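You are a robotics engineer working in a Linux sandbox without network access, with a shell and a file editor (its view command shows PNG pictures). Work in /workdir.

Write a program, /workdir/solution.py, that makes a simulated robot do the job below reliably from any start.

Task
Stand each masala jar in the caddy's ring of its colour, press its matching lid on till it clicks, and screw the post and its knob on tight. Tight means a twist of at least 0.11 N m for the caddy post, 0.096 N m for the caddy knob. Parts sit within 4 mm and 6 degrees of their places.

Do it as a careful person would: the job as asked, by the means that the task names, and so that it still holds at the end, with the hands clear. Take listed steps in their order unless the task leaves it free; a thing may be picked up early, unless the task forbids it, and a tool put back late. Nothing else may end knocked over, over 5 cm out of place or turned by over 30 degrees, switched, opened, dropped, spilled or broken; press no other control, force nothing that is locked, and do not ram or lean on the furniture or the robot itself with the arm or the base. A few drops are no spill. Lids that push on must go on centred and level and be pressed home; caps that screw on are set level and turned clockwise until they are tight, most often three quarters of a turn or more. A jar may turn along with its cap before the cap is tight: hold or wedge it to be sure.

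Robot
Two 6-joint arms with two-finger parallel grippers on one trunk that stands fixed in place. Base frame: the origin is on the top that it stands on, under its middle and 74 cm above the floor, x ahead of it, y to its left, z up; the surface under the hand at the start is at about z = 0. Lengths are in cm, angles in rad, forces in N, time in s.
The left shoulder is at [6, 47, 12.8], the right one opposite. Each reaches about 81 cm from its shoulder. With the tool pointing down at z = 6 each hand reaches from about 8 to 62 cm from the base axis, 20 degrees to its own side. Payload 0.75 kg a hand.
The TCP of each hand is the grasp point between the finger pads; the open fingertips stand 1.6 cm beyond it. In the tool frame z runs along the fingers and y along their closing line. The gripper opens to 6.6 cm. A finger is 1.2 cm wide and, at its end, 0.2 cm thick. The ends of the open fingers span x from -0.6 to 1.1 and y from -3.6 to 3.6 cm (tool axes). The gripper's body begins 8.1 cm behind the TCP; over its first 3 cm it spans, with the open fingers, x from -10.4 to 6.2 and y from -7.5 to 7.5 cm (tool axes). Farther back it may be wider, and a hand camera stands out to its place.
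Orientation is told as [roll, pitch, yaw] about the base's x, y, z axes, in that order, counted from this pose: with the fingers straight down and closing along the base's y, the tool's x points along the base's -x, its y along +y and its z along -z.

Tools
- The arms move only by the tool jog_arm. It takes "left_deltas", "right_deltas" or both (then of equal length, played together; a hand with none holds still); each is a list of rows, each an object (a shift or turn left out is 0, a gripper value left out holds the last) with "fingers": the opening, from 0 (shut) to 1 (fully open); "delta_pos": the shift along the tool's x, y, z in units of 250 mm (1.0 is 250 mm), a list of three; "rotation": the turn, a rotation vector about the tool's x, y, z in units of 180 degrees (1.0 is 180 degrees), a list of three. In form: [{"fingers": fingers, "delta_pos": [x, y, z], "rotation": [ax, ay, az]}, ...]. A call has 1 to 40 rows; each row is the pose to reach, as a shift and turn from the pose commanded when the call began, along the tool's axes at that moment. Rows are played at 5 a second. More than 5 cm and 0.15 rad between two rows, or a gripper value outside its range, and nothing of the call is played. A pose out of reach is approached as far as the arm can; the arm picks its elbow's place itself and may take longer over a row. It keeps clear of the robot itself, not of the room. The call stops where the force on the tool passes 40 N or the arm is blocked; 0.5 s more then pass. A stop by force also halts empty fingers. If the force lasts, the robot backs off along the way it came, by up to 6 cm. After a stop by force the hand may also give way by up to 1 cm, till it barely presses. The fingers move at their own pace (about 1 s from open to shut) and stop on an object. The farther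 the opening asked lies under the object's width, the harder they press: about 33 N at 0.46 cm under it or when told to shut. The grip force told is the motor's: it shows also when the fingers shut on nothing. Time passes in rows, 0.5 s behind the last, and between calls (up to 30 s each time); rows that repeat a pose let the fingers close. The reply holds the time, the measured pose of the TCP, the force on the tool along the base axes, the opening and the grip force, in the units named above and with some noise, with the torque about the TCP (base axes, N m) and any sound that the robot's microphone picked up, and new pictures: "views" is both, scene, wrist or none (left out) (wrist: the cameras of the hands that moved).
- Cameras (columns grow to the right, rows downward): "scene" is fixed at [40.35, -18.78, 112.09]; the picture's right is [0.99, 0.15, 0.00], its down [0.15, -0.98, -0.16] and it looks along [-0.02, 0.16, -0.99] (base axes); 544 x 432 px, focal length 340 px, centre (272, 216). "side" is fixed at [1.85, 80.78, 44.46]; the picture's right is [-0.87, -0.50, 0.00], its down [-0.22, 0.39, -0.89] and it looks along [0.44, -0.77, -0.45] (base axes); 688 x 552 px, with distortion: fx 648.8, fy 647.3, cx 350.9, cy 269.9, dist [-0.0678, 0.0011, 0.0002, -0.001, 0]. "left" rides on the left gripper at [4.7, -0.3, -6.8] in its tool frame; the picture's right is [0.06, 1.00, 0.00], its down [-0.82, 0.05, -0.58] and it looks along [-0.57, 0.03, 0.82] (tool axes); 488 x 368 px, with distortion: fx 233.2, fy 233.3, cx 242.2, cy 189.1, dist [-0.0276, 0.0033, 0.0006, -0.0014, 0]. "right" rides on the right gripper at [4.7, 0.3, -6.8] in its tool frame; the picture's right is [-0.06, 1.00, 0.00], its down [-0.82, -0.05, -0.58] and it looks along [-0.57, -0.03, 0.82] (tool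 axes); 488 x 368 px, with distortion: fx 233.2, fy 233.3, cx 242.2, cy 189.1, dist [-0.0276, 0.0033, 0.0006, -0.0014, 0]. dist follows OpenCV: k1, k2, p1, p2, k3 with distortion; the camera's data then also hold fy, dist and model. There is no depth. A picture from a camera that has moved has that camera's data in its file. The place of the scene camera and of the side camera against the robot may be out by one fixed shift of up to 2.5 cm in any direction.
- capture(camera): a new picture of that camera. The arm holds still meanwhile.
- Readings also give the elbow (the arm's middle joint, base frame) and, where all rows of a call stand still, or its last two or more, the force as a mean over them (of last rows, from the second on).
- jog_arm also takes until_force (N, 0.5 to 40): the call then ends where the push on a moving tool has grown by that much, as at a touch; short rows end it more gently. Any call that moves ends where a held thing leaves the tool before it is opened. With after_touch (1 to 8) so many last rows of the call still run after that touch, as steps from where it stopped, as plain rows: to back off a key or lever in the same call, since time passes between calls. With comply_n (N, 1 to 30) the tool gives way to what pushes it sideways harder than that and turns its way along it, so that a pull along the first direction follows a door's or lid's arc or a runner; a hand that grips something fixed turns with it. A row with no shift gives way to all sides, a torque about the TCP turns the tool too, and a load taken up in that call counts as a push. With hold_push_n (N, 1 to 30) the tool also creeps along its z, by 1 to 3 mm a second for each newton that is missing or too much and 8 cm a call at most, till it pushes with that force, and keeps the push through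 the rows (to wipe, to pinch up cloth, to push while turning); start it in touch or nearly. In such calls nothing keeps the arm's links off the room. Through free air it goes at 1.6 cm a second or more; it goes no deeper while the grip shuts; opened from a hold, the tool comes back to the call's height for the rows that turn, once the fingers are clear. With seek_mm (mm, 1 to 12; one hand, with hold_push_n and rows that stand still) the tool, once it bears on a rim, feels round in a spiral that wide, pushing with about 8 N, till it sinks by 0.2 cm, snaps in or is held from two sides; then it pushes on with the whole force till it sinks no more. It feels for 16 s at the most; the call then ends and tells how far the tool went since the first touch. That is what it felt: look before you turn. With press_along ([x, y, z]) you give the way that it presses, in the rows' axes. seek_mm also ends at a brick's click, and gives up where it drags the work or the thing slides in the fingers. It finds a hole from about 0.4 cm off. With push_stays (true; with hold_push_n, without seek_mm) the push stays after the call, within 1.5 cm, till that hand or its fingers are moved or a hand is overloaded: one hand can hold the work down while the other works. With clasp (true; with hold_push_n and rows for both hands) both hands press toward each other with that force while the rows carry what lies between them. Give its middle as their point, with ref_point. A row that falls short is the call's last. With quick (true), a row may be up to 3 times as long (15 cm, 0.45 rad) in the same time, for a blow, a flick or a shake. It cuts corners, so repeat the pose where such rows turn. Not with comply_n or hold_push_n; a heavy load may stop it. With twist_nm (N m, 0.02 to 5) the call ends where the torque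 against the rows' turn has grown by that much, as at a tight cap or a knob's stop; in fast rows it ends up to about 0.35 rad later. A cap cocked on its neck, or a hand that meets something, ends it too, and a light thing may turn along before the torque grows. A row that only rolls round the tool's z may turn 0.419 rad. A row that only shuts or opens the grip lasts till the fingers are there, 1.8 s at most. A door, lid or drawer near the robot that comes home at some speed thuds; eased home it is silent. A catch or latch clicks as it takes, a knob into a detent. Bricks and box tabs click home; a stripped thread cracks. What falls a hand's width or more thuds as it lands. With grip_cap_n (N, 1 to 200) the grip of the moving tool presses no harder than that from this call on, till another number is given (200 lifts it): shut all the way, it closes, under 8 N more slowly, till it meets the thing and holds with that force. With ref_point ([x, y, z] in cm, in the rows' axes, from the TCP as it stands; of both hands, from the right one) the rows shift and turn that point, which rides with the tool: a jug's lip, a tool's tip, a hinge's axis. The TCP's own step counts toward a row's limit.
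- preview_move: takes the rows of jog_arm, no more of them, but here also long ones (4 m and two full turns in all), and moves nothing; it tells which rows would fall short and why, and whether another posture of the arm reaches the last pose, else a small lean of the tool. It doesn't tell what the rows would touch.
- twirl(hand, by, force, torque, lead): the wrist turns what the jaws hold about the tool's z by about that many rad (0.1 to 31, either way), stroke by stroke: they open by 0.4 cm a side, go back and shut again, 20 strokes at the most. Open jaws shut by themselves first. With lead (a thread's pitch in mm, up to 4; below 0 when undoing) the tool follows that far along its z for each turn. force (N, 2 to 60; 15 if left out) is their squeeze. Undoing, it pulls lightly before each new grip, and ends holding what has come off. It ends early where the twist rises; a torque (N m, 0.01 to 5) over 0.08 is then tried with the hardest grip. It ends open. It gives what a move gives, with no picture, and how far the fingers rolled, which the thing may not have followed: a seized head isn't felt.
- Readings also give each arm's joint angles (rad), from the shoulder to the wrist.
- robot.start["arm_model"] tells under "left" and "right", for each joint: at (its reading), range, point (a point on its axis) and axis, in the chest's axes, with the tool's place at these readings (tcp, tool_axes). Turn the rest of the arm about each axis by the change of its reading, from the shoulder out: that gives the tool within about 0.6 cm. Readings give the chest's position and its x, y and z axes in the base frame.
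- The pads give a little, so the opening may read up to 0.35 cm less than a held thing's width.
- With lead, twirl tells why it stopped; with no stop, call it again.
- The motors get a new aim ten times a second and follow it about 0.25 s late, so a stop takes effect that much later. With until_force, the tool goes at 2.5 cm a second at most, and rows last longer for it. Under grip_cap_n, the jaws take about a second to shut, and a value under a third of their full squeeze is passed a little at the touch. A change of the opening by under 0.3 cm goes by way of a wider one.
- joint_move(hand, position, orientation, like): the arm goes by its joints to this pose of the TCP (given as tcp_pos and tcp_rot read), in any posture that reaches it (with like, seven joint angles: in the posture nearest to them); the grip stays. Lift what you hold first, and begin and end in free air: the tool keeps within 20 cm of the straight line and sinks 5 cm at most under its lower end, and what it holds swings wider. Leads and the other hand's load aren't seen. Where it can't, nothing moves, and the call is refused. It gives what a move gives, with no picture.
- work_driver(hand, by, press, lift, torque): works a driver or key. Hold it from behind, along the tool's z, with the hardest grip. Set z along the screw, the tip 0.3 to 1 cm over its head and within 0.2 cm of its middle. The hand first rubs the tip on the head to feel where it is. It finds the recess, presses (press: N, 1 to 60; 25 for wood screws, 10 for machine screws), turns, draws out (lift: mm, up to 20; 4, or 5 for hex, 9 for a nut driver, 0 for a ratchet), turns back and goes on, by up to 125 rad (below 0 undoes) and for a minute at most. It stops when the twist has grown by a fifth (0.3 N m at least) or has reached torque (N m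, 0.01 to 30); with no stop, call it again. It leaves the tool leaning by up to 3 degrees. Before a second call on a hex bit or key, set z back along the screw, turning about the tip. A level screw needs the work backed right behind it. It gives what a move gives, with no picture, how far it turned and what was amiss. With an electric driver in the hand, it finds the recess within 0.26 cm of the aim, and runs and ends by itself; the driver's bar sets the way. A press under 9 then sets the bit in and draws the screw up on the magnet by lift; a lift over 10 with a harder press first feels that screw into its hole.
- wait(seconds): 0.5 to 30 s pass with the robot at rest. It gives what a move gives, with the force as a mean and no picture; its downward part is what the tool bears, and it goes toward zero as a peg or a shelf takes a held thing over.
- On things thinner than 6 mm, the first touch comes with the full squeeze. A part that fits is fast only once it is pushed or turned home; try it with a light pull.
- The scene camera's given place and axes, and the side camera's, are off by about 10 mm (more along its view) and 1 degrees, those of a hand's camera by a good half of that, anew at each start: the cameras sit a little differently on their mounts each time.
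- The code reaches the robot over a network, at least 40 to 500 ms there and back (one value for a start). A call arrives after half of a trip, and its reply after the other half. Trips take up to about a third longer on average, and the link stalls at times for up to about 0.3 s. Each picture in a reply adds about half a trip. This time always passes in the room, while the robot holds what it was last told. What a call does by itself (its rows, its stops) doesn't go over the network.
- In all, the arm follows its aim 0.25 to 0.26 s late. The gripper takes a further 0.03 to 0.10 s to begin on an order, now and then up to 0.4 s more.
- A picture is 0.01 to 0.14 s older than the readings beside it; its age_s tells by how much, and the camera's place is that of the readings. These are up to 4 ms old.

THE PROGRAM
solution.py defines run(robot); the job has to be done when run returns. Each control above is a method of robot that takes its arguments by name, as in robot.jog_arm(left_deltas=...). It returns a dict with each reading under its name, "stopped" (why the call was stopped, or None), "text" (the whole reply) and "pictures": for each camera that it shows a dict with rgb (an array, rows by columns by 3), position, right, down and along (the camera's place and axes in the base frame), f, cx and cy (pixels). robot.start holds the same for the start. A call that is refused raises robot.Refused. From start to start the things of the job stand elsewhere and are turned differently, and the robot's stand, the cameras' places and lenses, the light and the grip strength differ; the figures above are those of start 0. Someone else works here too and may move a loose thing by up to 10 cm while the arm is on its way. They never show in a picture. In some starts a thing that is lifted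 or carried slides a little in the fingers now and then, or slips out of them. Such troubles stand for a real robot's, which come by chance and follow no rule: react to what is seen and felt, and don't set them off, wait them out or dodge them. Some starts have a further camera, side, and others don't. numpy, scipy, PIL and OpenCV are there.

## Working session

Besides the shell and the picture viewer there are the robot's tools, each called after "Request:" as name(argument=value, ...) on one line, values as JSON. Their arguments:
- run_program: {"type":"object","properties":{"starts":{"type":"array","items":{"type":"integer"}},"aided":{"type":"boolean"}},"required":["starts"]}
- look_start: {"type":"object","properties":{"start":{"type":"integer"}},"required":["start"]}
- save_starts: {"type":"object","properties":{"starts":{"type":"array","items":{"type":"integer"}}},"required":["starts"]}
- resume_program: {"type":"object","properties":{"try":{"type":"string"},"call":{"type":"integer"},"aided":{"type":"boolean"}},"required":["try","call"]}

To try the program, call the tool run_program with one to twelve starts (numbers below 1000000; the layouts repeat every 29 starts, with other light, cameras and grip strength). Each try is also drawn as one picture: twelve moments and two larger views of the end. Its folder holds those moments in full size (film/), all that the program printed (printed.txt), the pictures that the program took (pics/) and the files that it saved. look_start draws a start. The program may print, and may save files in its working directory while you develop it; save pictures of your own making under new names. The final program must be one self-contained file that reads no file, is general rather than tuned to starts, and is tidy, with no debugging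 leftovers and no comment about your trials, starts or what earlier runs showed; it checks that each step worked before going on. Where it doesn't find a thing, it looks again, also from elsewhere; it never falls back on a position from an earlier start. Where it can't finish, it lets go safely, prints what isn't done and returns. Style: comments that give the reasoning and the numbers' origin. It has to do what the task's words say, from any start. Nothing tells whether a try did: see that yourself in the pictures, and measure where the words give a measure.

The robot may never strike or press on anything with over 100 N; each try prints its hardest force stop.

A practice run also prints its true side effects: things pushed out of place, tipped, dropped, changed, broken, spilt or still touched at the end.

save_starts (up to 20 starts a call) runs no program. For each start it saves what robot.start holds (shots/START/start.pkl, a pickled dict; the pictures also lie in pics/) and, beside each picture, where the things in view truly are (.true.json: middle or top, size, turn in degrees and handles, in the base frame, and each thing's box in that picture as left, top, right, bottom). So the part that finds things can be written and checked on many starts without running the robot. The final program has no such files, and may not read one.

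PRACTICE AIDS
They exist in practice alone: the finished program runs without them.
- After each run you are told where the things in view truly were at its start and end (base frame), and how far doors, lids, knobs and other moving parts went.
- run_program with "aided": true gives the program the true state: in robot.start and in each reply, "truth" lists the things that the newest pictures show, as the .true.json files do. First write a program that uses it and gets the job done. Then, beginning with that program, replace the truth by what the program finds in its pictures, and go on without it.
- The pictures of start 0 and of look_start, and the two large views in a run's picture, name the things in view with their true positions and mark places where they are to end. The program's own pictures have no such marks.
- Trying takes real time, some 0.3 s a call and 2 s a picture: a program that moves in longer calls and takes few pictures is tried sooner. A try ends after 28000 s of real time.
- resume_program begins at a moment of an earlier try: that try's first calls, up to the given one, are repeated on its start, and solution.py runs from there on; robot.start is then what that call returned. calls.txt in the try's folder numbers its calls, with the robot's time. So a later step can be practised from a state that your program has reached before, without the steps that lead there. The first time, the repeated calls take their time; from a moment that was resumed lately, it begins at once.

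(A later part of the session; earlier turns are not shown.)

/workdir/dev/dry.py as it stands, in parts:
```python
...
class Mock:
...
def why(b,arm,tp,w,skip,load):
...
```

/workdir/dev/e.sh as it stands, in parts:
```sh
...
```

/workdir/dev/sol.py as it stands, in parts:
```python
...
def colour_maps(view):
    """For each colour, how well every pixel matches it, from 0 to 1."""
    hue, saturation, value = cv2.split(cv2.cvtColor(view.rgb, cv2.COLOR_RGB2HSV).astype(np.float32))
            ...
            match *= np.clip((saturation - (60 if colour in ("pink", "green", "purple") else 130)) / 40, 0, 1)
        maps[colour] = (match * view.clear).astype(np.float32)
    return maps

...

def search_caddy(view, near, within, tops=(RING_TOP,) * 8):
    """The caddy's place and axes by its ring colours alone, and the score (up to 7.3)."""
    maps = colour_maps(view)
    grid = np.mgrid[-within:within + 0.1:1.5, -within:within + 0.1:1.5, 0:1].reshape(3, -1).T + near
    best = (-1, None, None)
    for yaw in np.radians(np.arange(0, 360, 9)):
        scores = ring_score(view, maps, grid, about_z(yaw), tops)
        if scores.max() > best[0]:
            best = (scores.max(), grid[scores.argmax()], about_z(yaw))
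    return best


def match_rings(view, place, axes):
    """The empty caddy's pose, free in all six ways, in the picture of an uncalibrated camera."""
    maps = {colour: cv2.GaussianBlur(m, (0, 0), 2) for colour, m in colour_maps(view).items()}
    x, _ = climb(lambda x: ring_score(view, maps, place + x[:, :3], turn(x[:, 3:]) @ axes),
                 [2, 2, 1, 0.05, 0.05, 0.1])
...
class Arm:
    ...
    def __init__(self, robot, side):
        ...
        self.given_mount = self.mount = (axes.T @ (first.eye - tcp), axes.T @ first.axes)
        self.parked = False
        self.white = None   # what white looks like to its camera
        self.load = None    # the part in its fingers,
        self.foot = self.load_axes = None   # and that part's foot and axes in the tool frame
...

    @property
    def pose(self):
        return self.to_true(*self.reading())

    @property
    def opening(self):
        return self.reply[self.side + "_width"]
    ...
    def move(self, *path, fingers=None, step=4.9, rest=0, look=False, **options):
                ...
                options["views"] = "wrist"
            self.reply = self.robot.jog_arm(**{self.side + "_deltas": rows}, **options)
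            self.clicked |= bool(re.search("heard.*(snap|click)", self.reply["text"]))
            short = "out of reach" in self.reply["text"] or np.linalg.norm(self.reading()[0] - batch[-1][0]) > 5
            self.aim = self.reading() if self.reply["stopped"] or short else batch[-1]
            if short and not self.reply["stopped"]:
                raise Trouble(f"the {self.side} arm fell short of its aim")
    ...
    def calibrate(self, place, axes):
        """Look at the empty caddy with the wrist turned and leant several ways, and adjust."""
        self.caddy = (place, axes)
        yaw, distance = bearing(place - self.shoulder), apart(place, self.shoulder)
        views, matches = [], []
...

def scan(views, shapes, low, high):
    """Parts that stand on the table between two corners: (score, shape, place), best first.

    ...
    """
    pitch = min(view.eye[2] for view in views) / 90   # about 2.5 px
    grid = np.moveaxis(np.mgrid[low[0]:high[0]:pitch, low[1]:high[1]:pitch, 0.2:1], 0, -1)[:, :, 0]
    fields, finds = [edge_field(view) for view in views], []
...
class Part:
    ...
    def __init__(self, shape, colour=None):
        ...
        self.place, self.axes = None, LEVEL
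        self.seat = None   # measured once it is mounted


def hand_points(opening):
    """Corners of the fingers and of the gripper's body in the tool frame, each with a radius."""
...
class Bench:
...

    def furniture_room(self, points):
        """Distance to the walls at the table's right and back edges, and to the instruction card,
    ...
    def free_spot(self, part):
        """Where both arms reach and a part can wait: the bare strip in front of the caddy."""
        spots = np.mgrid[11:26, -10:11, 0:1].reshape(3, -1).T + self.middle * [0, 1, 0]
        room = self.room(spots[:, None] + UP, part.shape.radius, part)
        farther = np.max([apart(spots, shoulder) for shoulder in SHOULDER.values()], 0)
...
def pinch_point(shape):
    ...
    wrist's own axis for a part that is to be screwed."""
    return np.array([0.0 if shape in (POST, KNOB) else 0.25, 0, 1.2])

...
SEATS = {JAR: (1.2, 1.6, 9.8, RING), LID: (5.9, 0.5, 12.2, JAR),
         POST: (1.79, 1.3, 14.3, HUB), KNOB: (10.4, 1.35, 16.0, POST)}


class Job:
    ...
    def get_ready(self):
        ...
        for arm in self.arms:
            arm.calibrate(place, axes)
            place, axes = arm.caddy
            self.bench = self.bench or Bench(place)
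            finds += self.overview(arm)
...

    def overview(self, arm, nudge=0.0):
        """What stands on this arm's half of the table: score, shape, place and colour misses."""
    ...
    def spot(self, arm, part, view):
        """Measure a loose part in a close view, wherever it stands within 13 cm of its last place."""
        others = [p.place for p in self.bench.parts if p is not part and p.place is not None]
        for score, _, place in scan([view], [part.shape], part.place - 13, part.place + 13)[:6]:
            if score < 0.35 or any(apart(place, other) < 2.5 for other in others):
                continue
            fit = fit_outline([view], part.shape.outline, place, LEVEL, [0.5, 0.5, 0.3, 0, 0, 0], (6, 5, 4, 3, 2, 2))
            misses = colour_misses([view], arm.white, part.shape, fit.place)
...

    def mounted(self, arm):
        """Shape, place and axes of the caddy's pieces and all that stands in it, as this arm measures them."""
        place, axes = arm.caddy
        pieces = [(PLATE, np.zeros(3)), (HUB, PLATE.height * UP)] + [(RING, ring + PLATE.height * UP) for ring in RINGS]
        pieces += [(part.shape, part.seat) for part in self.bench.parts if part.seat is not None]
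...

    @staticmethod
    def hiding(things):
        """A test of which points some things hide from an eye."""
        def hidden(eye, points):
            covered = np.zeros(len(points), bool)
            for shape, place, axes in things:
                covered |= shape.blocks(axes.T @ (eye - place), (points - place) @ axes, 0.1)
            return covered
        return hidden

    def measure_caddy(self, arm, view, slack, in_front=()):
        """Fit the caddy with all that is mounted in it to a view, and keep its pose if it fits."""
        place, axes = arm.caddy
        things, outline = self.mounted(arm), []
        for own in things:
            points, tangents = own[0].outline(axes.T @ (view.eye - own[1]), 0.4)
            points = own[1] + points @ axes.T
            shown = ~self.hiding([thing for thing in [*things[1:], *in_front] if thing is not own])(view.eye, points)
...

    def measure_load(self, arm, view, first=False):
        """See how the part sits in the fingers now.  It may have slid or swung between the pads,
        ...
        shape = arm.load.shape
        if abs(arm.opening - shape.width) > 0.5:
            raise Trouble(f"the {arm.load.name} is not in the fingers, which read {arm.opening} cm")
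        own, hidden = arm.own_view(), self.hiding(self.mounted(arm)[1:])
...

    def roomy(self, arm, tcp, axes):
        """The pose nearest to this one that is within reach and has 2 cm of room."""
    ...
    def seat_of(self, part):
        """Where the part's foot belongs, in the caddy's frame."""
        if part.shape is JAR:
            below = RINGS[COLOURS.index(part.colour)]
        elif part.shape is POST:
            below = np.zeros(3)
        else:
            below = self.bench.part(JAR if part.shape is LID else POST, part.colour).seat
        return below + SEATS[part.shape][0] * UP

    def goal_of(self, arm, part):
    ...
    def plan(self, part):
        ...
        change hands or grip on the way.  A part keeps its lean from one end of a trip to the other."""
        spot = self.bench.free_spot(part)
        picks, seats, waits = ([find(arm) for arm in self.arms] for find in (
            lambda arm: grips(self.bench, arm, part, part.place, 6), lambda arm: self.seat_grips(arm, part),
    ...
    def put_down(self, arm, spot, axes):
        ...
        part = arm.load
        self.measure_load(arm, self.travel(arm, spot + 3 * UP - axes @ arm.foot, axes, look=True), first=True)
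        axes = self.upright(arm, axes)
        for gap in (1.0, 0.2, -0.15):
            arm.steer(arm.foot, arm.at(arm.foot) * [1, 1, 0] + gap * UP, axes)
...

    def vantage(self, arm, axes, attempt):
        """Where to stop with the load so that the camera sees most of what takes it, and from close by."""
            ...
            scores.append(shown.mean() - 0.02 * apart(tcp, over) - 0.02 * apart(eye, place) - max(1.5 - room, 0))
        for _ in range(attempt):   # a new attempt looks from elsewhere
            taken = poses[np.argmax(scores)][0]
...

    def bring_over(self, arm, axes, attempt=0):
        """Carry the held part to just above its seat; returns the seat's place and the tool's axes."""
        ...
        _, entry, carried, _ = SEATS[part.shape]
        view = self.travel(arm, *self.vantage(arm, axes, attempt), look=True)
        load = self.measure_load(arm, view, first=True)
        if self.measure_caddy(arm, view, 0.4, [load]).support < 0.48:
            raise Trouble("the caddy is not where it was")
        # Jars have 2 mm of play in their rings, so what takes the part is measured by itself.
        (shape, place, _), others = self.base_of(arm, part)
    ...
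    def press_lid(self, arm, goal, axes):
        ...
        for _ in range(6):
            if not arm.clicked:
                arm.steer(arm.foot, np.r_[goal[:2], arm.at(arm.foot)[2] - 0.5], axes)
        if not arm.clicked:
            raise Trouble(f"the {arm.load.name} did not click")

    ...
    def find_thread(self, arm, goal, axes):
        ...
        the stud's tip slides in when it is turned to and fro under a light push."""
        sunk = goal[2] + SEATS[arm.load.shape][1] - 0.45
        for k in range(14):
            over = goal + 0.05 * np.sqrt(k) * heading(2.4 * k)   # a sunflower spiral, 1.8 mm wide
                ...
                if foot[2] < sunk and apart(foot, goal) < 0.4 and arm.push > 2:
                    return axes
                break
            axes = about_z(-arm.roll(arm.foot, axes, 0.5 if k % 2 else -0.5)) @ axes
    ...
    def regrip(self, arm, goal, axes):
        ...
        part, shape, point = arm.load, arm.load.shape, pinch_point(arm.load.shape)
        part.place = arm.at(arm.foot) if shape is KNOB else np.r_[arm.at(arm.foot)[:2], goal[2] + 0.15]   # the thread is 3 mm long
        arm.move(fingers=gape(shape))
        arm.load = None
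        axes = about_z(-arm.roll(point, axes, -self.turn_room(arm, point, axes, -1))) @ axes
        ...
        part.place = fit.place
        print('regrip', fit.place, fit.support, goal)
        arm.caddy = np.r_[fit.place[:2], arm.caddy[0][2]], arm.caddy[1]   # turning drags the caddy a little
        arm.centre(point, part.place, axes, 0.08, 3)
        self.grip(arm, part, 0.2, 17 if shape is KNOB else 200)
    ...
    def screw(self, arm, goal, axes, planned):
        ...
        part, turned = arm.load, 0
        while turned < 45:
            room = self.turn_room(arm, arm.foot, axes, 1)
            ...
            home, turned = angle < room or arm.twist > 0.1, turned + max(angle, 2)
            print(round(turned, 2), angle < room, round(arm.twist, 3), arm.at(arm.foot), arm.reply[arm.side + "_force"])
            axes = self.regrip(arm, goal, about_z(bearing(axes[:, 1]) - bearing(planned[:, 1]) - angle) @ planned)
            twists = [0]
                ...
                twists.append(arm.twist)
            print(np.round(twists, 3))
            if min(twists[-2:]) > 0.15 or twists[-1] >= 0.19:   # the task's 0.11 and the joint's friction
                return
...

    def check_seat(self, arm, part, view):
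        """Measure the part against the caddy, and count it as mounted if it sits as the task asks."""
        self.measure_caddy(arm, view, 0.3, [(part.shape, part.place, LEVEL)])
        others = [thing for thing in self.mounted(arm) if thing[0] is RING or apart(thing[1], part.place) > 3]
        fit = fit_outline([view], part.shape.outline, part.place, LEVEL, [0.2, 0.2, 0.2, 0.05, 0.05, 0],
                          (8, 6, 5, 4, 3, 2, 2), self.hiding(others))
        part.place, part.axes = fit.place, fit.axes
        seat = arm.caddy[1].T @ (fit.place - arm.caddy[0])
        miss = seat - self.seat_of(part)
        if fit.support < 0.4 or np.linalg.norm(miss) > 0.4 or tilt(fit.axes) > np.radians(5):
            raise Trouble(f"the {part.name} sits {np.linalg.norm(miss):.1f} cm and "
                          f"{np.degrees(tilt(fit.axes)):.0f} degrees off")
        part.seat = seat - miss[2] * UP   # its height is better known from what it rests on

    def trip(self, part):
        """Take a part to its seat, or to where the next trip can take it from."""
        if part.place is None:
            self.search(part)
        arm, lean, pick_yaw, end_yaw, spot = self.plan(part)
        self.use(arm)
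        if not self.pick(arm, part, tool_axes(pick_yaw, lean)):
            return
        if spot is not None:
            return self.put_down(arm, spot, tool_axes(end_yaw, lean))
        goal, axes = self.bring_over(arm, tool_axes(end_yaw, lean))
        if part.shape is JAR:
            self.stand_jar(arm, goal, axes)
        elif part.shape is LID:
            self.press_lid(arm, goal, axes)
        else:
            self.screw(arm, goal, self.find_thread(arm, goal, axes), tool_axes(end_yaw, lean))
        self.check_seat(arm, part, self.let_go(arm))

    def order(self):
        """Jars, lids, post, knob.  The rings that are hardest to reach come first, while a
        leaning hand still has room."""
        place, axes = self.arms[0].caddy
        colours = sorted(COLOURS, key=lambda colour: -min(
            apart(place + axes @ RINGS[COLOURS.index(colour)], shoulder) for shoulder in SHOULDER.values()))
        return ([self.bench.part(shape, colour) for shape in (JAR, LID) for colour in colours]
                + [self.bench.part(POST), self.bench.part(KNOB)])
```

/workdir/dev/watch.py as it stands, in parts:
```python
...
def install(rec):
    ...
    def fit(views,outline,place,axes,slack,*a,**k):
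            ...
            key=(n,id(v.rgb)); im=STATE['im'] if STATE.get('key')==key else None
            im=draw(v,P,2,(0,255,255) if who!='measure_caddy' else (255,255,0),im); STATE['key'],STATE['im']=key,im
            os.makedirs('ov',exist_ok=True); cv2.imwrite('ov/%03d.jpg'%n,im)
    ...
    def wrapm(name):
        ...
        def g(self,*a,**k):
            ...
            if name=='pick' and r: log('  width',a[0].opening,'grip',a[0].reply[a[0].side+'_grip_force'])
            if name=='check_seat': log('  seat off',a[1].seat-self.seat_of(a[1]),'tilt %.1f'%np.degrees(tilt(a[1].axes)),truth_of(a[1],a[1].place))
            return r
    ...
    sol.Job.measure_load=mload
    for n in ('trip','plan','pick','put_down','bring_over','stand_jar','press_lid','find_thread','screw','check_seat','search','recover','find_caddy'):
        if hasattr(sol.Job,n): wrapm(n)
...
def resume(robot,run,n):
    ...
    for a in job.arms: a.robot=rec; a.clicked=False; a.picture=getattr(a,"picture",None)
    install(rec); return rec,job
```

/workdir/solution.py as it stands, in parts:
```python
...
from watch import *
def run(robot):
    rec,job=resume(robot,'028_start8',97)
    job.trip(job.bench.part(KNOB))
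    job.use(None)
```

```bash
cd /workdir && cp -r src src_v1 && dev/e.sh <<'EOF'
# --- threads
sub(G,"KNOB: (10.4, 1.35, 16.0, POST)}\n","KNOB: (10.5, 1.05, 16.0, POST)}\nTHREADS = {POST: 0.33, KNOB: 0.57}   # how far they sink while they are turned, at 1 mm a turn\n")
sub(G,"        sunk = goal[2] + SEATS[arm.load.shape][1] - 0.45\n","        sunk = goal[2] + (SEATS[arm.load.shape][1] + THREADS[arm.load.shape]) / 2   # between tip and thread\n")
sub(G,"                    return axes\n                break","                    arm.load.fast = True\n                    return axes\n                break")
between(G,"        part.place = arm.at(arm.foot) if shape is KNOB","        arm.move(fingers=gape(shape))\n        arm.load = None","""        part.place = arm.at(arm.foot)
        part.place[2] = goal[2] + np.clip(part.place[2] - goal[2], 0.1, THREADS[shape] - 0.1)
""")
sub(G,"        print('regrip', fit.place, fit.support, goal)\n","")
sub(G,"""            print(round(turned, 2), angle < room, round(arm.twist, 3), arm.at(arm.foot), arm.reply[arm.side + "_force"])\n""","")
sub(G,"            print(np.round(twists, 3))\n","")
sub(G,"while turned < 45:","while turned < 2 * np.pi * THREADS[part.shape] / 0.1 + 25:")
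sub(G,"""        arm.caddy = np.r_[fit.place[:2], arm.caddy[0][2]], arm.caddy[1]   # turning drags the caddy a little
""","""        self.caddy_at(arm, np.r_[fit.place[:2], arm.caddy[0][2]], arm.caddy[1])   # turning drags it a little
""")
s=open(G).read().replace("in (POST, KNOB)","in THREADS"); open(G,'w').write(s)
# --- parts
sub(F,"        self.seat = None   # measured once it is mounted\n","""        self.seat = None    # measured once it is mounted
        self.fast = False   # clicked on or caught by its thread: it must not be lifted any more
        self.troubles = 0
""")
sub(F,"""        spots = np.mgrid[11:26, -10:11, 0:1].reshape(3, -1).T + self.middle * [0, 1, 0]
""","""        spots = np.mgrid[11:26, -22:23, 0:1].reshape(3, -1).T
        spots = spots[(spots[:, 0] < 18) | (np.abs(spots[:, 1]) <= 10)] + self.middle * [0, 1, 0]   # clear of the trays
""")
# --- scan at any height
sub(E,"def scan(views, shapes, low, high):","def scan(views, shapes, low, high, level=0.2):")
sub(E,'"""Parts that stand on the table between two corners:','"""Parts that stand at some level between two corners:')
sub(E,"pitch = min(view.eye[2] for view in views) / 90 ","pitch = (min(view.eye[2] for view in views) - level) / 90 ")
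sub(E,"low[1]:high[1]:pitch, 0.2:1], 0, -1)[:, :, 0]","low[1]:high[1]:pitch, 0:1], 0, -1)[:, :, 0] + level * UP")
sub(G,"""        others = [p.place for p in self.bench.parts if p is not part and p.place is not None]
        for score, _, place in scan([view], [part.shape], part.place - 13, part.place + 13)[:6]:
""","""        others = [p.place for p in self.bench.parts if p is not part and p.place is not None
                  and abs(p.place[2] - part.place[2]) < 3]
        level = part.place[2] if part.place[2] > 0.9 else 0.2   # in the caddy, or on the table or a tray
        for score, _, place in scan([view], [part.shape], part.place - 13, part.place + 13, level)[:6]:
""")
# --- caddy search with refinement
between(C,"def search_caddy(","def match_rings(",'''def search_caddy(view, near, within, tops=(RING_TOP,) * 8):
    """By its ring colours alone, the caddy's score (up to 7.3), place and axes."""
    maps = colour_maps(view)
    grid = np.mgrid[-within:within + 0.1:1.5, -within:within + 0.1:1.5, 0:1].reshape(3, -1).T + near
    yaws = np.radians(np.arange(0, 360, 9))
    scores = np.array([ring_score(view, maps, grid, about_z(yaw), tops) for yaw in yaws])
    i, j = np.unravel_index(scores.argmax(), scores.shape)
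    x, score = climb(lambda x: ring_score(view, maps, grid[j] + x * [1, 1, 0], turn((yaws[i] + x[:, 2:]) * UP), tops),
                     [0.8, 0.8, 0.08], rounds=4)
    return score, grid[j] + x * [1, 1, 0], about_z(yaws[i] + x[2])


''')
sub(C,'''    """For each colour, how well every pixel matches it, from 0 to 1."""''','''    """For each colour, how well every pixel and its neighbours match it, from 0 to 1."""''')
sub(C,"maps[colour] = (match * view.clear).astype(np.float32)","maps[colour] = cv2.GaussianBlur((match * view.clear).astype(np.float32), (0, 0), 2)")
sub(C,"    maps = {colour: cv2.GaussianBlur(m, (0, 0), 2) for colour, m in colour_maps(view).items()}\n","    maps = colour_maps(view)\n")
between(G,"    def measure_caddy(","    def measure_load(",'''    def fit_caddy(self, arm, view, place, axes, in_front):
        """Fit the caddy, with all that is mounted in it, to a view."""
        things, outline = self.mounted(arm, (place, axes)), []
        for own in things:
            points, tangents = own[0].outline(axes.T @ (view.eye - own[1]), 0.4)
            points = own[1] + points @ axes.T
            shown = ~self.hiding([thing for thing in [*things[1:], *in_front] if thing is not own])(view.eye, points)
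            outline.append(np.hstack([(points[shown] - place) @ axes, tangents[shown]]))
        outline = np.hsplit(np.vstack(outline), 2)
        return fit_outline([view], lambda eye: outline, place, axes, [0.4, 0.4, 0.2, 0, 0, 0.03], WIDE)

    def measure_caddy(self, arm, view, in_front=()):
        """Find the caddy in a view, where it was or within 12 cm of there; tells whether it shows."""
        tops = [RING_TOP if self.bench.part(JAR, colour).seat is None else SEATS[JAR][0] + JAR.height
                for colour in COLOURS]
        maps = colour_maps(view)

        def guesses():
            yield arm.caddy
            _, place, axes = search_caddy(view, arm.caddy[0], 12, tops)
            for shift in [np.zeros(3), *(0.6 * heading(k * np.pi / 3) for k in range(6))]:
                yield place + shift, axes

        for guess in guesses():
            fit = self.fit_caddy(arm, view, *guess, in_front)
            # Its outline is the same every 45 degrees, so the colours have to agree as well.
            colours = ring_score(view, maps, np.tile(fit.place, (8, 1)),
                                 turn(np.arange(8)[:, None] * np.pi / 4 * UP) @ fit.axes, tops)
            if fit.support > 0.48 and fit.count > 30 and colours.argmax() == 0:
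                self.caddy_at(arm, fit.place, fit.axes)
                return True
        return False

    def caddy_at(self, arm, place, axes):
        """Note the caddy's pose.  The other arm keeps its own measure unless the caddy was moved."""
        for other in self.arms:
            if other is arm or apart(other.caddy[0], place) > 2 or (other.caddy[1].T @ axes)[0, 0] < np.cos(0.1):
                other.caddy = place, axes
        self.bench.caddy = place
        for part in self.bench.parts:
            if part.seat is not None:
                part.place = place + axes @ part.seat

    def look_over(self, arm, place, attempt):
        """A view of a place from well above it; each attempt looks from another side."""
        yaw = bearing(place - arm.shoulder) + (0, 0.9, -0.9)[attempt % 3]
        return self.travel(arm, *self.roomy(arm, place * [1, 1, 0] - 5 * heading(yaw) + 25 * UP, tool_axes(yaw)),
                           look=True)

    def find_caddy(self, arm):
        if not any(self.measure_caddy(arm, self.look_over(arm, arm.caddy[0], attempt)) for attempt in range(3)):
            raise Trouble("the caddy is not to be seen")

''')
sub(G,'''    def mounted(self, arm):
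        """Shape, place and axes of the caddy's pieces and all that stands in it, as this arm measures them."""
        place, axes = arm.caddy
''','''    def mounted(self, arm, caddy=None):
        """Shape, place and axes of the caddy's pieces and all that stands in it, as this arm measures them."""
        place, axes = caddy or arm.caddy
''')
sub(G,"if abs(arm.opening - shape.width) > 0.5:\n            raise Trouble(f\"the {arm.load.name} is not in","if not arm.holds:\n            raise Trouble(f\"the {arm.load.name} is not in")
sub(D,'''    @property
    def push(self):''','''    @property
    def holds(self):
        return self.load is not None and abs(self.opening - self.load.shape.width) < 0.5

    @property
    def push(self):''')
sub(D,'''            self.reply = self.robot.jog_arm(**{self.side + "_deltas": rows}, **options)
''','''            try:
                self.reply = self.robot.jog_arm(**{self.side + "_deltas": rows}, **options)
            except self.robot.Refused as refusal:
                raise Trouble(f"the {self.side} arm refused a move: {refusal}") from refusal
''')
sub(D,"        self.caddy = (place, axes)\n        yaw, distance","        self.caddy, self.offsets, self.mount = (place, axes), np.zeros(6), self.given_mount\n        yaw, distance")
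sub(D,"        self.parked = False\n","        self.parked = False\n        self.lean = None    # the lean of its trip, until that has ended well\n")
# --- calibration retry
sub(G,"""            arm.calibrate(place, axes)
            place, axes = arm.caddy
""","""            place, axes = self.calibrate(arm, place, axes)
""")
sub(G,"    def overview(self, arm",'''    @staticmethod
    def calibrate(arm, place, axes):
        """Calibrate an arm; if that fails, look for the caddy anew, from elsewhere each time."""
        for twist in (0.4, -0.4, None):
            try:
                arm.calibrate(place, axes)
                return arm.caddy
            except Trouble as trouble:
                if twist is None:
                    raise
                print(f"Looking for the caddy again: {trouble}.")
            arm.offsets, arm.mount = np.zeros(6), arm.given_mount
            yaw = bearing([36, 0, 0] - arm.shoulder)
            view = arm.swing(arm.shoulder * [1, 1, 0] + 42 * heading(yaw) + 28 * UP, tool_axes(yaw + twist, 0.2), look=True)
            _, place, axes = search_caddy(view, np.array([36, 0, 0]), 24)

    def overview(self, arm''')
# --- bring_over
sub(G,"def vantage(self, arm, axes, attempt):","def vantage(self, arm, axes):")
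sub(G,"for _ in range(attempt):   # a new attempt looks from elsewhere","for _ in range(arm.load.troubles):   # a new attempt looks from elsewhere")
sub(G,"def bring_over(self, arm, axes, attempt=0):","def bring_over(self, arm, axes):")
sub(G,"""        view = self.travel(arm, *self.vantage(arm, axes, attempt), look=True)
        load = self.measure_load(arm, view, first=True)
        if self.measure_caddy(arm, view, 0.4, [load]).support < 0.48:
            raise Trouble("the caddy is not where it was")
""","""        planned = self.goal_of(arm, part)
        view = self.travel(arm, *self.vantage(arm, axes), look=True)
        load = self.measure_load(arm, view, first=True)
        if not self.measure_caddy(arm, view, [load]):
            self.find_caddy(arm)
            raise Trouble("the caddy did not show where it was")
        if apart(self.goal_of(arm, part), planned) > 2.5:
            raise Trouble("the caddy has been moved")
""")
sub(G,'''        if not arm.clicked:
            raise Trouble(f"the {arm.load.name} did not click")
''','''        if not arm.clicked:
            raise Trouble(f"the {arm.load.name} did not click")
        arm.load.fast = True
''')
sub(G,"""        self.measure_load(arm, self.travel(arm, spot + 3 * UP - axes @ arm.foot, axes, look=True), first=True)
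        axes = self.upright(arm, axes)
""","""        view = self.travel(arm, spot + 3 * UP - axes @ arm.foot, axes, look=True)
        try:
            self.measure_load(arm, view, first=True)
        except Trouble:   # a part that shows badly is set down as it was gripped
            if not arm.holds:
                raise
        axes = self.upright(arm, axes)
""")
sub(G,"""        spot = self.bench.free_spot(part)
        picks, seats""","""        if part.fast:   # it only has to be gripped again where it is
            _, arm, k, yaws = min(((costs.min(), arm, costs.argmin(), yaws) for arm in self.arms
                                   for costs, yaws in [self.seat_grips(arm, part)]), key=lambda plan: plan[0])
            return arm, LEANS[k], yaws[k], yaws[k], None
        spot = self.bench.free_spot(part)
        picks, seats""")
between(G,"    def check_seat(","    def order(",'''    def check_seat(self, arm, part, view):
        """Measure the part against the caddy, and count it as mounted if it sits as the task asks."""
        for attempt in range(3):
            self.measure_caddy(arm, view, [(part.shape, part.place, LEVEL)])
            others = [thing for thing in self.mounted(arm) if thing[0] is RING or apart(thing[1], part.place) > 3]
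            fit = fit_outline([view], part.shape.outline, part.place, LEVEL, [0.2, 0.2, 0.2, 0.05, 0.05, 0],
                              (8, 6, 5, 4, 3, 2, 2), self.hiding(others))
            seat = arm.caddy[1].T @ (fit.place - arm.caddy[0])
            miss = seat - self.seat_of(part)
            if fit.support > 0.4 and np.linalg.norm(miss) < 0.4 and tilt(fit.axes) < np.radians(5):
                part.seat = seat - miss[2] * UP   # its height is better known from what it rests on
                return
            if attempt < 2:
                yaw = bearing(part.place - arm.shoulder) + (0.6, -0.6)[attempt]
                pose = look_pose(part.shape, part.place + 2 * UP, tool_axes(yaw, 0.25))
                view = self.travel(arm, *self.roomy(arm, *pose), fingers=OPEN, look=True)
        raise Trouble(f"the {part.name} seems to sit {np.linalg.norm(miss):.1f} cm and "
                      f"{np.degrees(tilt(fit.axes)):.0f} degrees off")

    # ------------------------------------------------------------ the whole job

    def trip(self, part):
        """Take a part to its seat, or to where the next trip can take it from."""
        if part.place is None:
            self.search(part)
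        arm, lean, pick_yaw, end_yaw, spot = self.plan(part)
        self.use(arm)
        arm.lean, planned = lean, tool_axes(end_yaw, lean)
        if self.pick(arm, part, tool_axes(pick_yaw, lean)):
            if spot is None:
                self.mount(arm, part, planned)
            else:
                self.put_down(arm, spot, planned)
        arm.lean = None

    def mount(self, arm, part, planned):
        goal, axes = (part.place, planned) if part.fast else self.bring_over(arm, planned)
        if part.shape is JAR:
            self.stand_jar(arm, goal, axes)
        elif part.shape is LID:
            arm.clicked = part.fast
            self.press_lid(arm, goal, axes)
        else:
            self.screw(arm, self.goal_of(arm, part) if part.fast else goal,
                       axes if part.fast else self.find_thread(arm, goal, axes), planned)
        self.check_seat(arm, part, self.let_go(arm))

    def recover(self):
        """After a trip that broke off: get the hand up and empty, with its part set down safely."""
        for arm in self.arms:
            if arm.lean is None:
                continue
            arm.move()
            part, (tcp, axes) = arm.load, arm.to_true(*arm.aim)
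            if arm.holds and not part.fast:
                lift = np.clip(SEATS[part.shape][2] - arm.at(arm.foot)[2], 0, 3)   # off its ring, jar or stud
                arm.move(arm.within_reach(tcp + lift * UP, axes))
                spot = self.bench.free_spot(part)
                yaw = grips(self.bench, arm, part, spot, 6)[1][np.abs(LEANS - arm.lean).argmin()]
                self.put_down(arm, spot, tool_axes(yaw, arm.lean))
            else:
                if part and not part.fast:
                    part.place = None
                arm.load = None
                arm.move(fingers=min(arm.opening + 1.8, OPEN))
                arm.move(arm.within_reach(tcp + np.clip(22 - tcp[2], 0, 7) * UP, axes))
            arm.lean = None

    def assemble(self):
        for part in self.order():
            base = {LID: self.bench.part(JAR, part.colour), KNOB: self.bench.part(POST)}.get(part.shape) \\
                if part.shape in (LID, KNOB) else None
            for _ in range(10):
                if part.seat is not None or base and base.seat is None:
                    break
                try:
                    self.recover()
                    self.trip(part)
                except Trouble as trouble:
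                    part.troubles += 1
                    print(f"Trying again: {trouble}.")

''')
sub(G,"""            base = {LID: self.bench.part(JAR, part.colour), KNOB: self.bench.part(POST)}.get(part.shape) \\
                if part.shape in (LID, KNOB) else None
""","""            base = self.bench.base(part)
""")
sub(G,"""        if part.shape is JAR:
            below = RINGS[COLOURS.index(part.colour)]
        elif part.shape is POST:
            below = np.zeros(3)
        else:
            below = self.bench.part(JAR if part.shape is LID else POST, part.colour).seat
        return below + SEATS[part.shape][0] * UP
""","""        base = self.bench.base(part)
        below = base.seat if base else RINGS[COLOURS.index(part.colour)] if part.colour else np.zeros(3)
        return below + SEATS[part.shape][0] * UP
""")
sub(F,"    def furniture_room(",'''    def base(self, part):
        """The part that this one is mounted on; None for those that stand on the caddy itself."""
        below = {LID: JAR, KNOB: POST}.get(part.shape)
        return below and self.part(below, part.colour)

    def furniture_room(''')
s=open(G).read()+'''

def run(robot):
    job = Job(robot)
    for step in (job.get_ready, job.assemble, job.recover, job.park):
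        try:
            step()
        except Trouble as trouble:
            print(f"Giving up: {trouble}.")
            if step == job.get_ready:
                print("Not done: all of the job.")
                return
    left = [part.name for part in job.bench.parts if part.seat is None]
    print(f"Not done: {', '.join(left)}." if left else "Done: jars, lids, post and knob are in place.")
'''
open(G,'w').write(s)
sub(G,"    def roomy(self","    def park(self):\n        self.use(None)\n\n    def roomy(self")
EOF
python3 - <<'EOF'
import re
p='/workdir/dev/watch.py'; s=open(p).read()
s=s.replace("who!='measure_caddy'","who!='fit_caddy'")
s=s.replace("""    for n in ('trip','plan'""","""    rg=sol.Job.regrip
    def regrip(self,arm,goal,axes):
        p=arm.load; log('  stroke end: tw %.3f z %.2f'%(arm.twist,arm.at(arm.foot)[2]-goal[2]),arm.reply['stopped']); r=rg(self,arm,goal,axes); log('  regrip z %.2f width %.2f'%(p.place[2]-goal[2],arm.opening)); return r
    sol.Job.regrip=regrip
    rl=sol.Arm.roll
    def roll(self,point,axes,angle,*a,**k):
        r=rl(self,point,axes,angle,*a,**k)
        if self.load: log('  [%d] roll %.2f of %.2f tw %.3f'%(STATE['rec'].n,r,angle,self.twist))
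        return r
    sol.Arm.roll=roll
    for n in ('trip','plan'""")
s=s.replace("""            if name=='check_seat':""","""            if name=='find_thread': log('  on stud z %.2f'%(a[0].at(a[0].foot)[2]-a[1][2]))
            if name=='check_seat':""")
s=s.replace("""    install(rec); return rec,job""","""    for a in job.arms: a.lean=getattr(a,'lean',None)
    for p in job.bench.parts: p.fast=getattr(p,'fast',False); p.troubles=getattr(p,'troubles',0)
    install(rec); return rec,job""")
open(p,'w').write(s)
EOF
cat dev/dry.py; cat dev/ed.py
```

```text
"""Kinematic dry run: perfect perception, exact arm.  Checks limits and room along every row."""
import sys,pickle,io,contextlib,time; sys.path.insert(0,'/workdir/dev')
import sol; from sol import *
from lay import things
np.set_printoptions(precision=2,suppress=True,linewidth=200)
class Refused(Exception): pass
class Mock:
    Refused=Refused
    def __init__(s,n):
        s.start=pickle.load(open('/workdir/shots/%d/start.pkl'%(n%29),'rb')); s.r=dict(s.start); s.t=0; s.calls=0
        s.pose={h:(np.array(s.r[h+'_tcp_pos']),Rotation.from_euler('xyz',s.r[h+'_tcp_rot']).as_matrix()@FINGERS_DOWN) for h in SHOULDER}
        s.notes=[]; s.job=None; s.part=None; s.turned=0; s.worst=(9,''); s.high=0
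    def jog_arm(s,views=None,twist_nm=None,grip_cap_n=None,**k):
        (key,rows),=k.items(); h=key.split('_')[0]; p0,a0=last=s.pose[h]; s.calls+=1; stopped=None
        arm=[a for a in s.job.arms if a.side==h][0]; stack=[]; f=sys._getframe(1)
        while f: stack.append(f.f_code.co_name); f=f.f_back
        who='/'.join(x for x in stack[::-1] if x not in('<module>','one','trip','move','swing','steer','centre','work','mount'))
        assert len(rows)<=40
        for i,row in enumerate(rows):
            p,a=p0+a0@np.array(row['delta_pos'])*25,a0@turn(np.array(row['rotation'])*np.pi)
            assert np.linalg.norm(p-last[0])<5.0001 and np.linalg.norm(turn_vector(last[1].T@a))<.15001,(who,i)
            q=inverse(h,p,a); ql=inverse(h,*last)
            if (q<JOINT_LOW-[0,0,.03,0,0,0]).any() or (q>JOINT_HIGH).any() or np.abs(q-ql).max()>.6: s.notes.append('LIMIT %s %s %s %s'%(s.part and s.part.name,who,q,ql))
            if 'fingers' in row:
                w=row['fingers']*OPEN; s.r[h+'_width']=max(w,s.part.shape.width) if w<.01 else w
            b=s.job.bench
            if b is not None:
                tp=arm.to_true(p,a); load=np.zeros((0,4))
                if arm.load and 'travel' in who: load=np.c_[arm.foot+circles(np.zeros((1,3)),arm.load.shape.radius,8)[0]@arm.load_axes.T,np.zeros(8)]
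                if arm.load and 'travel' in who and (i<3 or len(rows)-i<4): load=np.zeros((0,4))
                skip=s.part if (arm.load or 'travel' not in who) else None
                room=b.arm_room(arm,[tp],s.r[h+'_width'],skip,0,load)[0]
                if room<s.worst[0]: s.worst=(round(room,2),'%s %s row %d/%d %s'%(s.part and s.part.name,who,i,len(rows),why(b,arm,tp,s.r[h+'_width'],skip,load)))
                if 'travel' in who and 'overview' not in who: s.high=max(s.high,p[2])
            last=p,a; s.t+=.2
            if 'screw' in who and 'regrip' not in who:
                s.turned+=.145
                if twist_nm and s.turned>17: stopped='twist'; break
            if 'screw' not in who: s.turned=0
        s.t+=.7+.2*(views is not None); s.pose[h]=last
        s.r[h+'_tcp_pos']=list(last[0]); s.r[h+'_tcp_rot']=list(Rotation.from_matrix(last[1]@FINGERS_DOWN).as_euler('xyz'))
        s.r[h+'_ft_torque']=list(-last[1][:,2]*(.04+max(s.turned-17,0)*.45)); s.r.update(stopped=stopped,text='heard: snap' if 'press_lid' in who else '',t=s.t)
        return dict(s.r)
def why(b,arm,tp,w,skip,load):
    balls=np.vstack([hand_points(w),load]); P=tp[0]+balls[:,:3]@tp[1].T; r=b.room(P[:,None],balls[:,3:],skip); k=r.argmin(); q=inverse(arm.side,*tp)
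    el=tp[0]; e=b.elbow_room(arm,[tp])[0]
    if e<r[k]: return 'elbow %s q %s'%(el,q)
    near=[p.name for p in b.parts if p is not skip and apart(p.place,P[k])<p.shape.radius+balls[k,3]+r[k]+.1]
    return 'ball %s at %s furn %.1f %s'%(balls[k,:3],P[k],b.furniture_room(P[k]),near)
class V: pass
def view(arm):
    v=V(); v.tcp,v.tool=arm.pose; v.eye=v.tcp; return v
def fit(views,outline,place,axes,*a,**k):
    f=Fit(place,axes); f.support=.9; f.count=200; f.spread=np.full(6,.01); return f
sol.Arm.view=view; Job.vantage0=Job.vantage; sol.fit_outline=fit; Job.spot=lambda s,arm,part,view:True; sol.scan=lambda *a:[]
Job.measure_caddy=lambda s,arm,view,*a,**k:fit(0,0,*arm.caddy)
Job.measure_load=lambda s,arm,view,**k:(arm.load.shape,arm.at(arm.foot),LEVEL)
def one(n):
    g=np.random.default_rng(n); R=Mock(n); job=R.job=Job(R); T=things(n%29)
    c=[t for t in T if 'caddy' in t['name']][0]; mid=np.array(c['centre'])*[1,1,0]; b=Bench(mid)
    for arm in job.arms: arm.offsets=np.radians(g.normal(size=6)*[.2,.6,.6,2,2,2]); arm.caddy=(mid,about_z(np.radians(c['yaw'])+(n>=29)*g.uniform(0,6.3)))
    job.arms[1].caddy=job.arms[0].caddy
    for sh in (JAR,LID):
        P=[np.r_[t['centre'][:2],t['foot_top_z'][0]] for t in T if t['name'].endswith(sh.name)]
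        for p,i in zip(P,g.permutation(8)): b.part(sh,COLOURS[i]).place=p
    for p in b.parts:
        while p.place is None:
            x=np.array([g.uniform(6,58),mid[1]+g.choice([-1,1])*g.uniform(20,57),.2])
            if b.is_table(x) and b.furniture_room(x)>4 and min(apart(x,s) for s in SHOULDER.values())>16 and all(q.place is None or apart(q.place,x)>8.5 for q in b.parts): p.place=x
    job.arms[1].swing(*job.parking(job.arms[1])); job.bench=b
    for arm in job.arms:
        job.overview(arm); job.overview(arm,1); arm.swing(*job.parking(arm)); arm.parked=True
    R.t=0; trips=0; t=time.time()
    for part in job.order():
        R.part=part
        try:
            for k in range(4):
                if part.seat is None:
                    with contextlib.redirect_stdout(io.StringIO()): job.trip(part)
                    trips+=1
            assert part.seat is not None
        except Trouble as e:
            R.notes.append('TROUBLE %s %s %s'%(part.name,part.place,e)); part.seat=job.seat_of(part); part.place=job.goal_of(job.arms[0],part)
            for a in job.arms: a.load=None
    job.use(None)
    print(n,'trips',trips,'t %.0f'%R.t,'calls',R.calls,'high %.0f'%R.high,'room',*R.worst,*['\n   '+x for x in R.notes[:3]],flush=True)
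if __name__=='__main__':
    for n in range(int(sys.argv[1]),int(sys.argv[2])): one(n)
def sub(f,a,b):
    s=open(f).read(); assert s.count(a)==1,(f,a[:60],s.count(a)); open(f,'w').write(s.replace(a,b))
def between(f,a,b,new):
    s=open(f).read(); assert s.count(a)==1,(f,a[:60],s.count(a)); i=s.index(a); j=s.index(b,i); open(f,'w').write(s[:i]+new+s[j:])
import glob
A,B,C,D,E,F,G=sorted(glob.glob('/workdir/src/[a-z]_*.py'))[:7]
```

```bash
cd /workdir && dev/e.sh <<'EOF'
sub(G,"        part.place = None\n        for nudge","        part.place, part.fast = None, False\n        for nudge")
EOF
python3 - <<'EOF'
p='/workdir/dev/dry.py'; s=open(p).read()
s=s.replace("Job.measure_caddy=lambda s,arm,view,*a,**k:fit(0,0,*arm.caddy)","Job.measure_caddy=lambda s,arm,view,*a,**k:True; sol.fit_close=lambda v,sh,p:fit(0,0,p,LEVEL); Job.vantage=lambda s,arm,axes:arm.within_reach(s.goal_of(arm,arm.load)*[1,1,0]+SEATS[arm.load.shape][2]*UP-axes@arm.foot,axes)")
s=s.replace("s.r.update(stopped=stopped","s.r[h+'_force']=[0,0,6 if 'bear_down' in who and arm.at(arm.foot)[2]<job_goal(s,arm)+.8 or 'find_thread' in who and 'bear' not in who and 'centre' not in who else 0]; s.r.update(stopped=stopped")
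s=s.replace("def why(","def job_goal(s,arm): return s.job.goal_of(arm,arm.load)[2]\ndef why(")
open(p,'w').write(s)
EOF
timeout 500 python3 dev/dry.py 0 3
cat > solution.py <<'EOF'
import sys; sys.path.insert(0,'/workdir/dev')
from watch import *
def run(robot):
    rec=Rec(robot); install(rec); sol.run(rec)
EOF
```

```text
0 trips 21 t 636 calls 370 high 26 room 0.81 white jar bring_over/travel row 6/19 ball [ 0.36 -0.03  6.88] at [59.71 25.89 13.8 ] furn 0.8 []
1 trips 20 t 625 calls 361 high 30 room 1.04 orange lid let_go row 0/1 ball [-0.3  -1.73  1.62] at [26.19  2.45  8.69] furn 21.4 ['orange jar'] 
   LIMIT green lid pick/travel [ 0.89  0.49  1.08 -0.    1.58  0.03] [ 0.85  0.83  0.43 -0.    2.    0.03]
2 trips 22 t 653 calls 383 high 24 room 1.02 pink lid let_go row 0/1 ball [ 0.8  -1.73  1.62] at [47.1  -1.48  8.67] furn 9.4 ['pink jar']
```

Request:
run_program(starts=[101,102], aided=true)

```text
start 101: the program ran to its end; ended at 1629 s after 831 calls; force stops 0; side effects: none; picture: runs/030_start101/film.png
truly, at the start (base frame, cm): spice caddy middle [39.6, 3.5, 1.5], turned -90.0 degrees; masala jar middle [17.0, -21.1, 3.2], turned 72.0 degrees; masala jar middle [46.9, 24.5, 3.6], turned -50.0 degrees; masala jar middle [9.8, 29.7, 3.2], turned 16.0 degrees; masala jar middle [39.6, -15.2, 3.6], turned 58.0 degrees; masala jar middle [57.0, 36.7, 3.2], turned 133.0 degrees; masala jar middle [46.6, -27.0, 3.6], turned -160.0 degrees; masala jar middle [37.1, 24.5, 3.6], turned 150.0 degrees; masala jar middle [28.0, -27.7, 3.6], turned -82.0 degrees; masala jar lid middle [27.3, 34.0, 1.9], turned -90.0 degrees; masala jar lid middle [37.1, -36.8, 1.9], turned 0.0 degrees; masala jar lid middle [25.6, -48.2, 1.5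], turned 95.0 degrees; masala jar lid middle [38.5, 39.8, 1.9], turned 148.0 degrees; masala jar lid middle [36.5, -25.0, 1.9], turned 4.0 degrees; masala jar lid middle [25.0, 43.1, 1.9], turned -130.0 degrees; masala jar lid middle [27.6, -36.8, 1.9], turned 0.0 degrees
truly, at the end (base frame, cm): spice caddy middle [38.3, 14.3, 1.5], turned -99.0 degrees; masala jar middle [47.3, 13.0, 4.4], turned -5.0 degrees; masala jar middle [43.6, 7.1, 4.4], turned -135.0 degrees; masala jar middle [36.9, 5.4, 4.4], turned -27.0 degrees; masala jar middle [10.4, -6.2, 3.2], turned 78.0 degrees; masala jar middle [29.3, 15.8, 4.4], turned 58.0 degrees; masala jar middle [32.8, 21.7, 4.4], turned -131.0 degrees; masala jar middle [39.7, 23.4, 4.4], turned 132.0 degrees; masala jar middle [19.3, 6.3, 3.2], turned -38.0 degrees; masala jar lid middle [47.3, 13.0, 8.6], turned -127.0 degrees; masala jar lid middle [43.6, 7.1, 8.6], turned 21.0 degrees; masala jar lid middle [36.9, 5.4, 8.6], turned 151.0 degrees; masala jar lid middle [37.9, 47.7, 1.9], turned 149.0 degrees; masala jar lid middle [29.3, 15.8, 8.6], turned 24.0 degrees; masala jar lid middle [32.8, 21.7, 8.6], turned 177.0 degrees; masala jar lid middle [39.7, 23.4, 8.6], turned 40.0 degrees
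Trying again: the caddy is not to be seen.
Trying again: the caddy is not to be seen.
Trying again: the caddy is not to be seen.
Trying again: the caddy is not to be seen.
Trying again: the caddy is not to be seen.
Trying again: the caddy is not to be seen.
Trying again: the caddy is not to be seen.
Trying again: the caddy is not to be seen.
Trying again: the caddy is not to be seen.
Trying again: the caddy is not to be seen.
Trying again: the caddy is not to be seen.
Trying again: the caddy is not to be seen.
Trying again: the caddy is not to be seen.
Trying again: the caddy is not to be seen.
Trying again: the right arm stopped: stopped in row 18 (right hand): the held thing left the tool; the commanded pose is now the measured one.
Trying again: the caddy is not to be seen.
Trying again: the caddy is not to be seen.
Trying again: the caddy is not to be seen.
Trying again: the caddy is not to be seen.
Trying again: the caddy did not show where it was.
Trying again: the caddy has been moved.
Trying again: the caddy has been moved.
Not done: red jar, orange jar, red lid, orange lid.

start 102: the program ran to its end; ended at 827 s after 474 calls; force stops 0; side effects: none; picture: runs/030_start102/film.png
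truly, at the start (base frame, cm): spice caddy middle [39.4, -1.1, 1.5], turned -90.0 degrees; masala jar middle [37.1, -22.5, 3.6], turned -90.0 degrees; masala jar middle [42.4, 25.7, 3.6], turned 34.0 degrees; masala jar middle [29.3, 20.1, 3.6], turned 22.0 degrees; masala jar middle [53.0, -52.1, 3.2], turned 123.0 degrees; masala jar middle [48.9, 38.1, 3.6], turned -46.0 degrees; masala jar middle [37.1, -41.5, 3.6], turned 110.0 degrees; masala jar middle [9.7, 1.6, 3.2], turned -110.0 degrees; masala jar middle [47.2, -26.6, 3.6], turned 135.0 degrees; masala jar lid middle [27.3, 29.0, 1.9], turned -90.0 degrees; masala jar lid middle [27.0, -23.1, 1.9], turned -88.0 degrees; masala jar lid middle [28.5, -40.8, 1.9], turned -179.0 degrees; masala jar lid middle [37.1, 38.5, 1.9], turned -90.0 degrees; masala jar lid middle [37.1, -32.0, 1.9], turned -90.0 degrees; masala jar lid middle [42.5, 47.8, 1.5], turned 92.0 degrees; masala jar lid middle [48.4, -38.7, 1.9], turned -86.0 degrees
truly, at the end (base frame, cm): spice caddy middle [38.8, -1.8, 1.5], turned -90.0 degrees; masala jar middle [47.9, -1.8, 4.4], turned -81.0 degrees; masala jar middle [45.2, -8.1, 4.4], turned -40.0 degrees; masala jar middle [38.8, -10.7, 4.4], turned -40.0 degrees; masala jar middle [32.4, -8.1, 4.4], turned -105.0 degrees; masala jar middle [29.7, -1.7, 4.4], turned -96.0 degrees; masala jar middle [32.5, 4.8, 4.4], turned 164.0 degrees; masala jar middle [38.9, 7.2, 4.4], turned -134.0 degrees; masala jar middle [45.4, 4.7, 4.4], turned -149.0 degrees; masala jar lid middle [47.9, -1.8, 8.6], turned -109.0 degrees; masala jar lid middle [45.2, -8.1, 8.6], turned -94.0 degrees; masala jar lid middle [38.8, -10.7, 8.6], turned -144.0 degrees; masala jar lid middle [32.4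, -8.1, 8.6], turned 143.0 degrees; masala jar lid middle [29.7, -1.7, 8.6], turned -52.0 degrees; masala jar lid middle [32.5, 4.8, 8.6], turned 34.0 degrees; masala jar lid middle [38.9, 7.2, 8.6], turned 7.0 degrees
Trying again: the knob does not stand on its stud.
Trying again: the fingers shut to 0.0 cm, which is not the knob's width.
Not done: knob.
```

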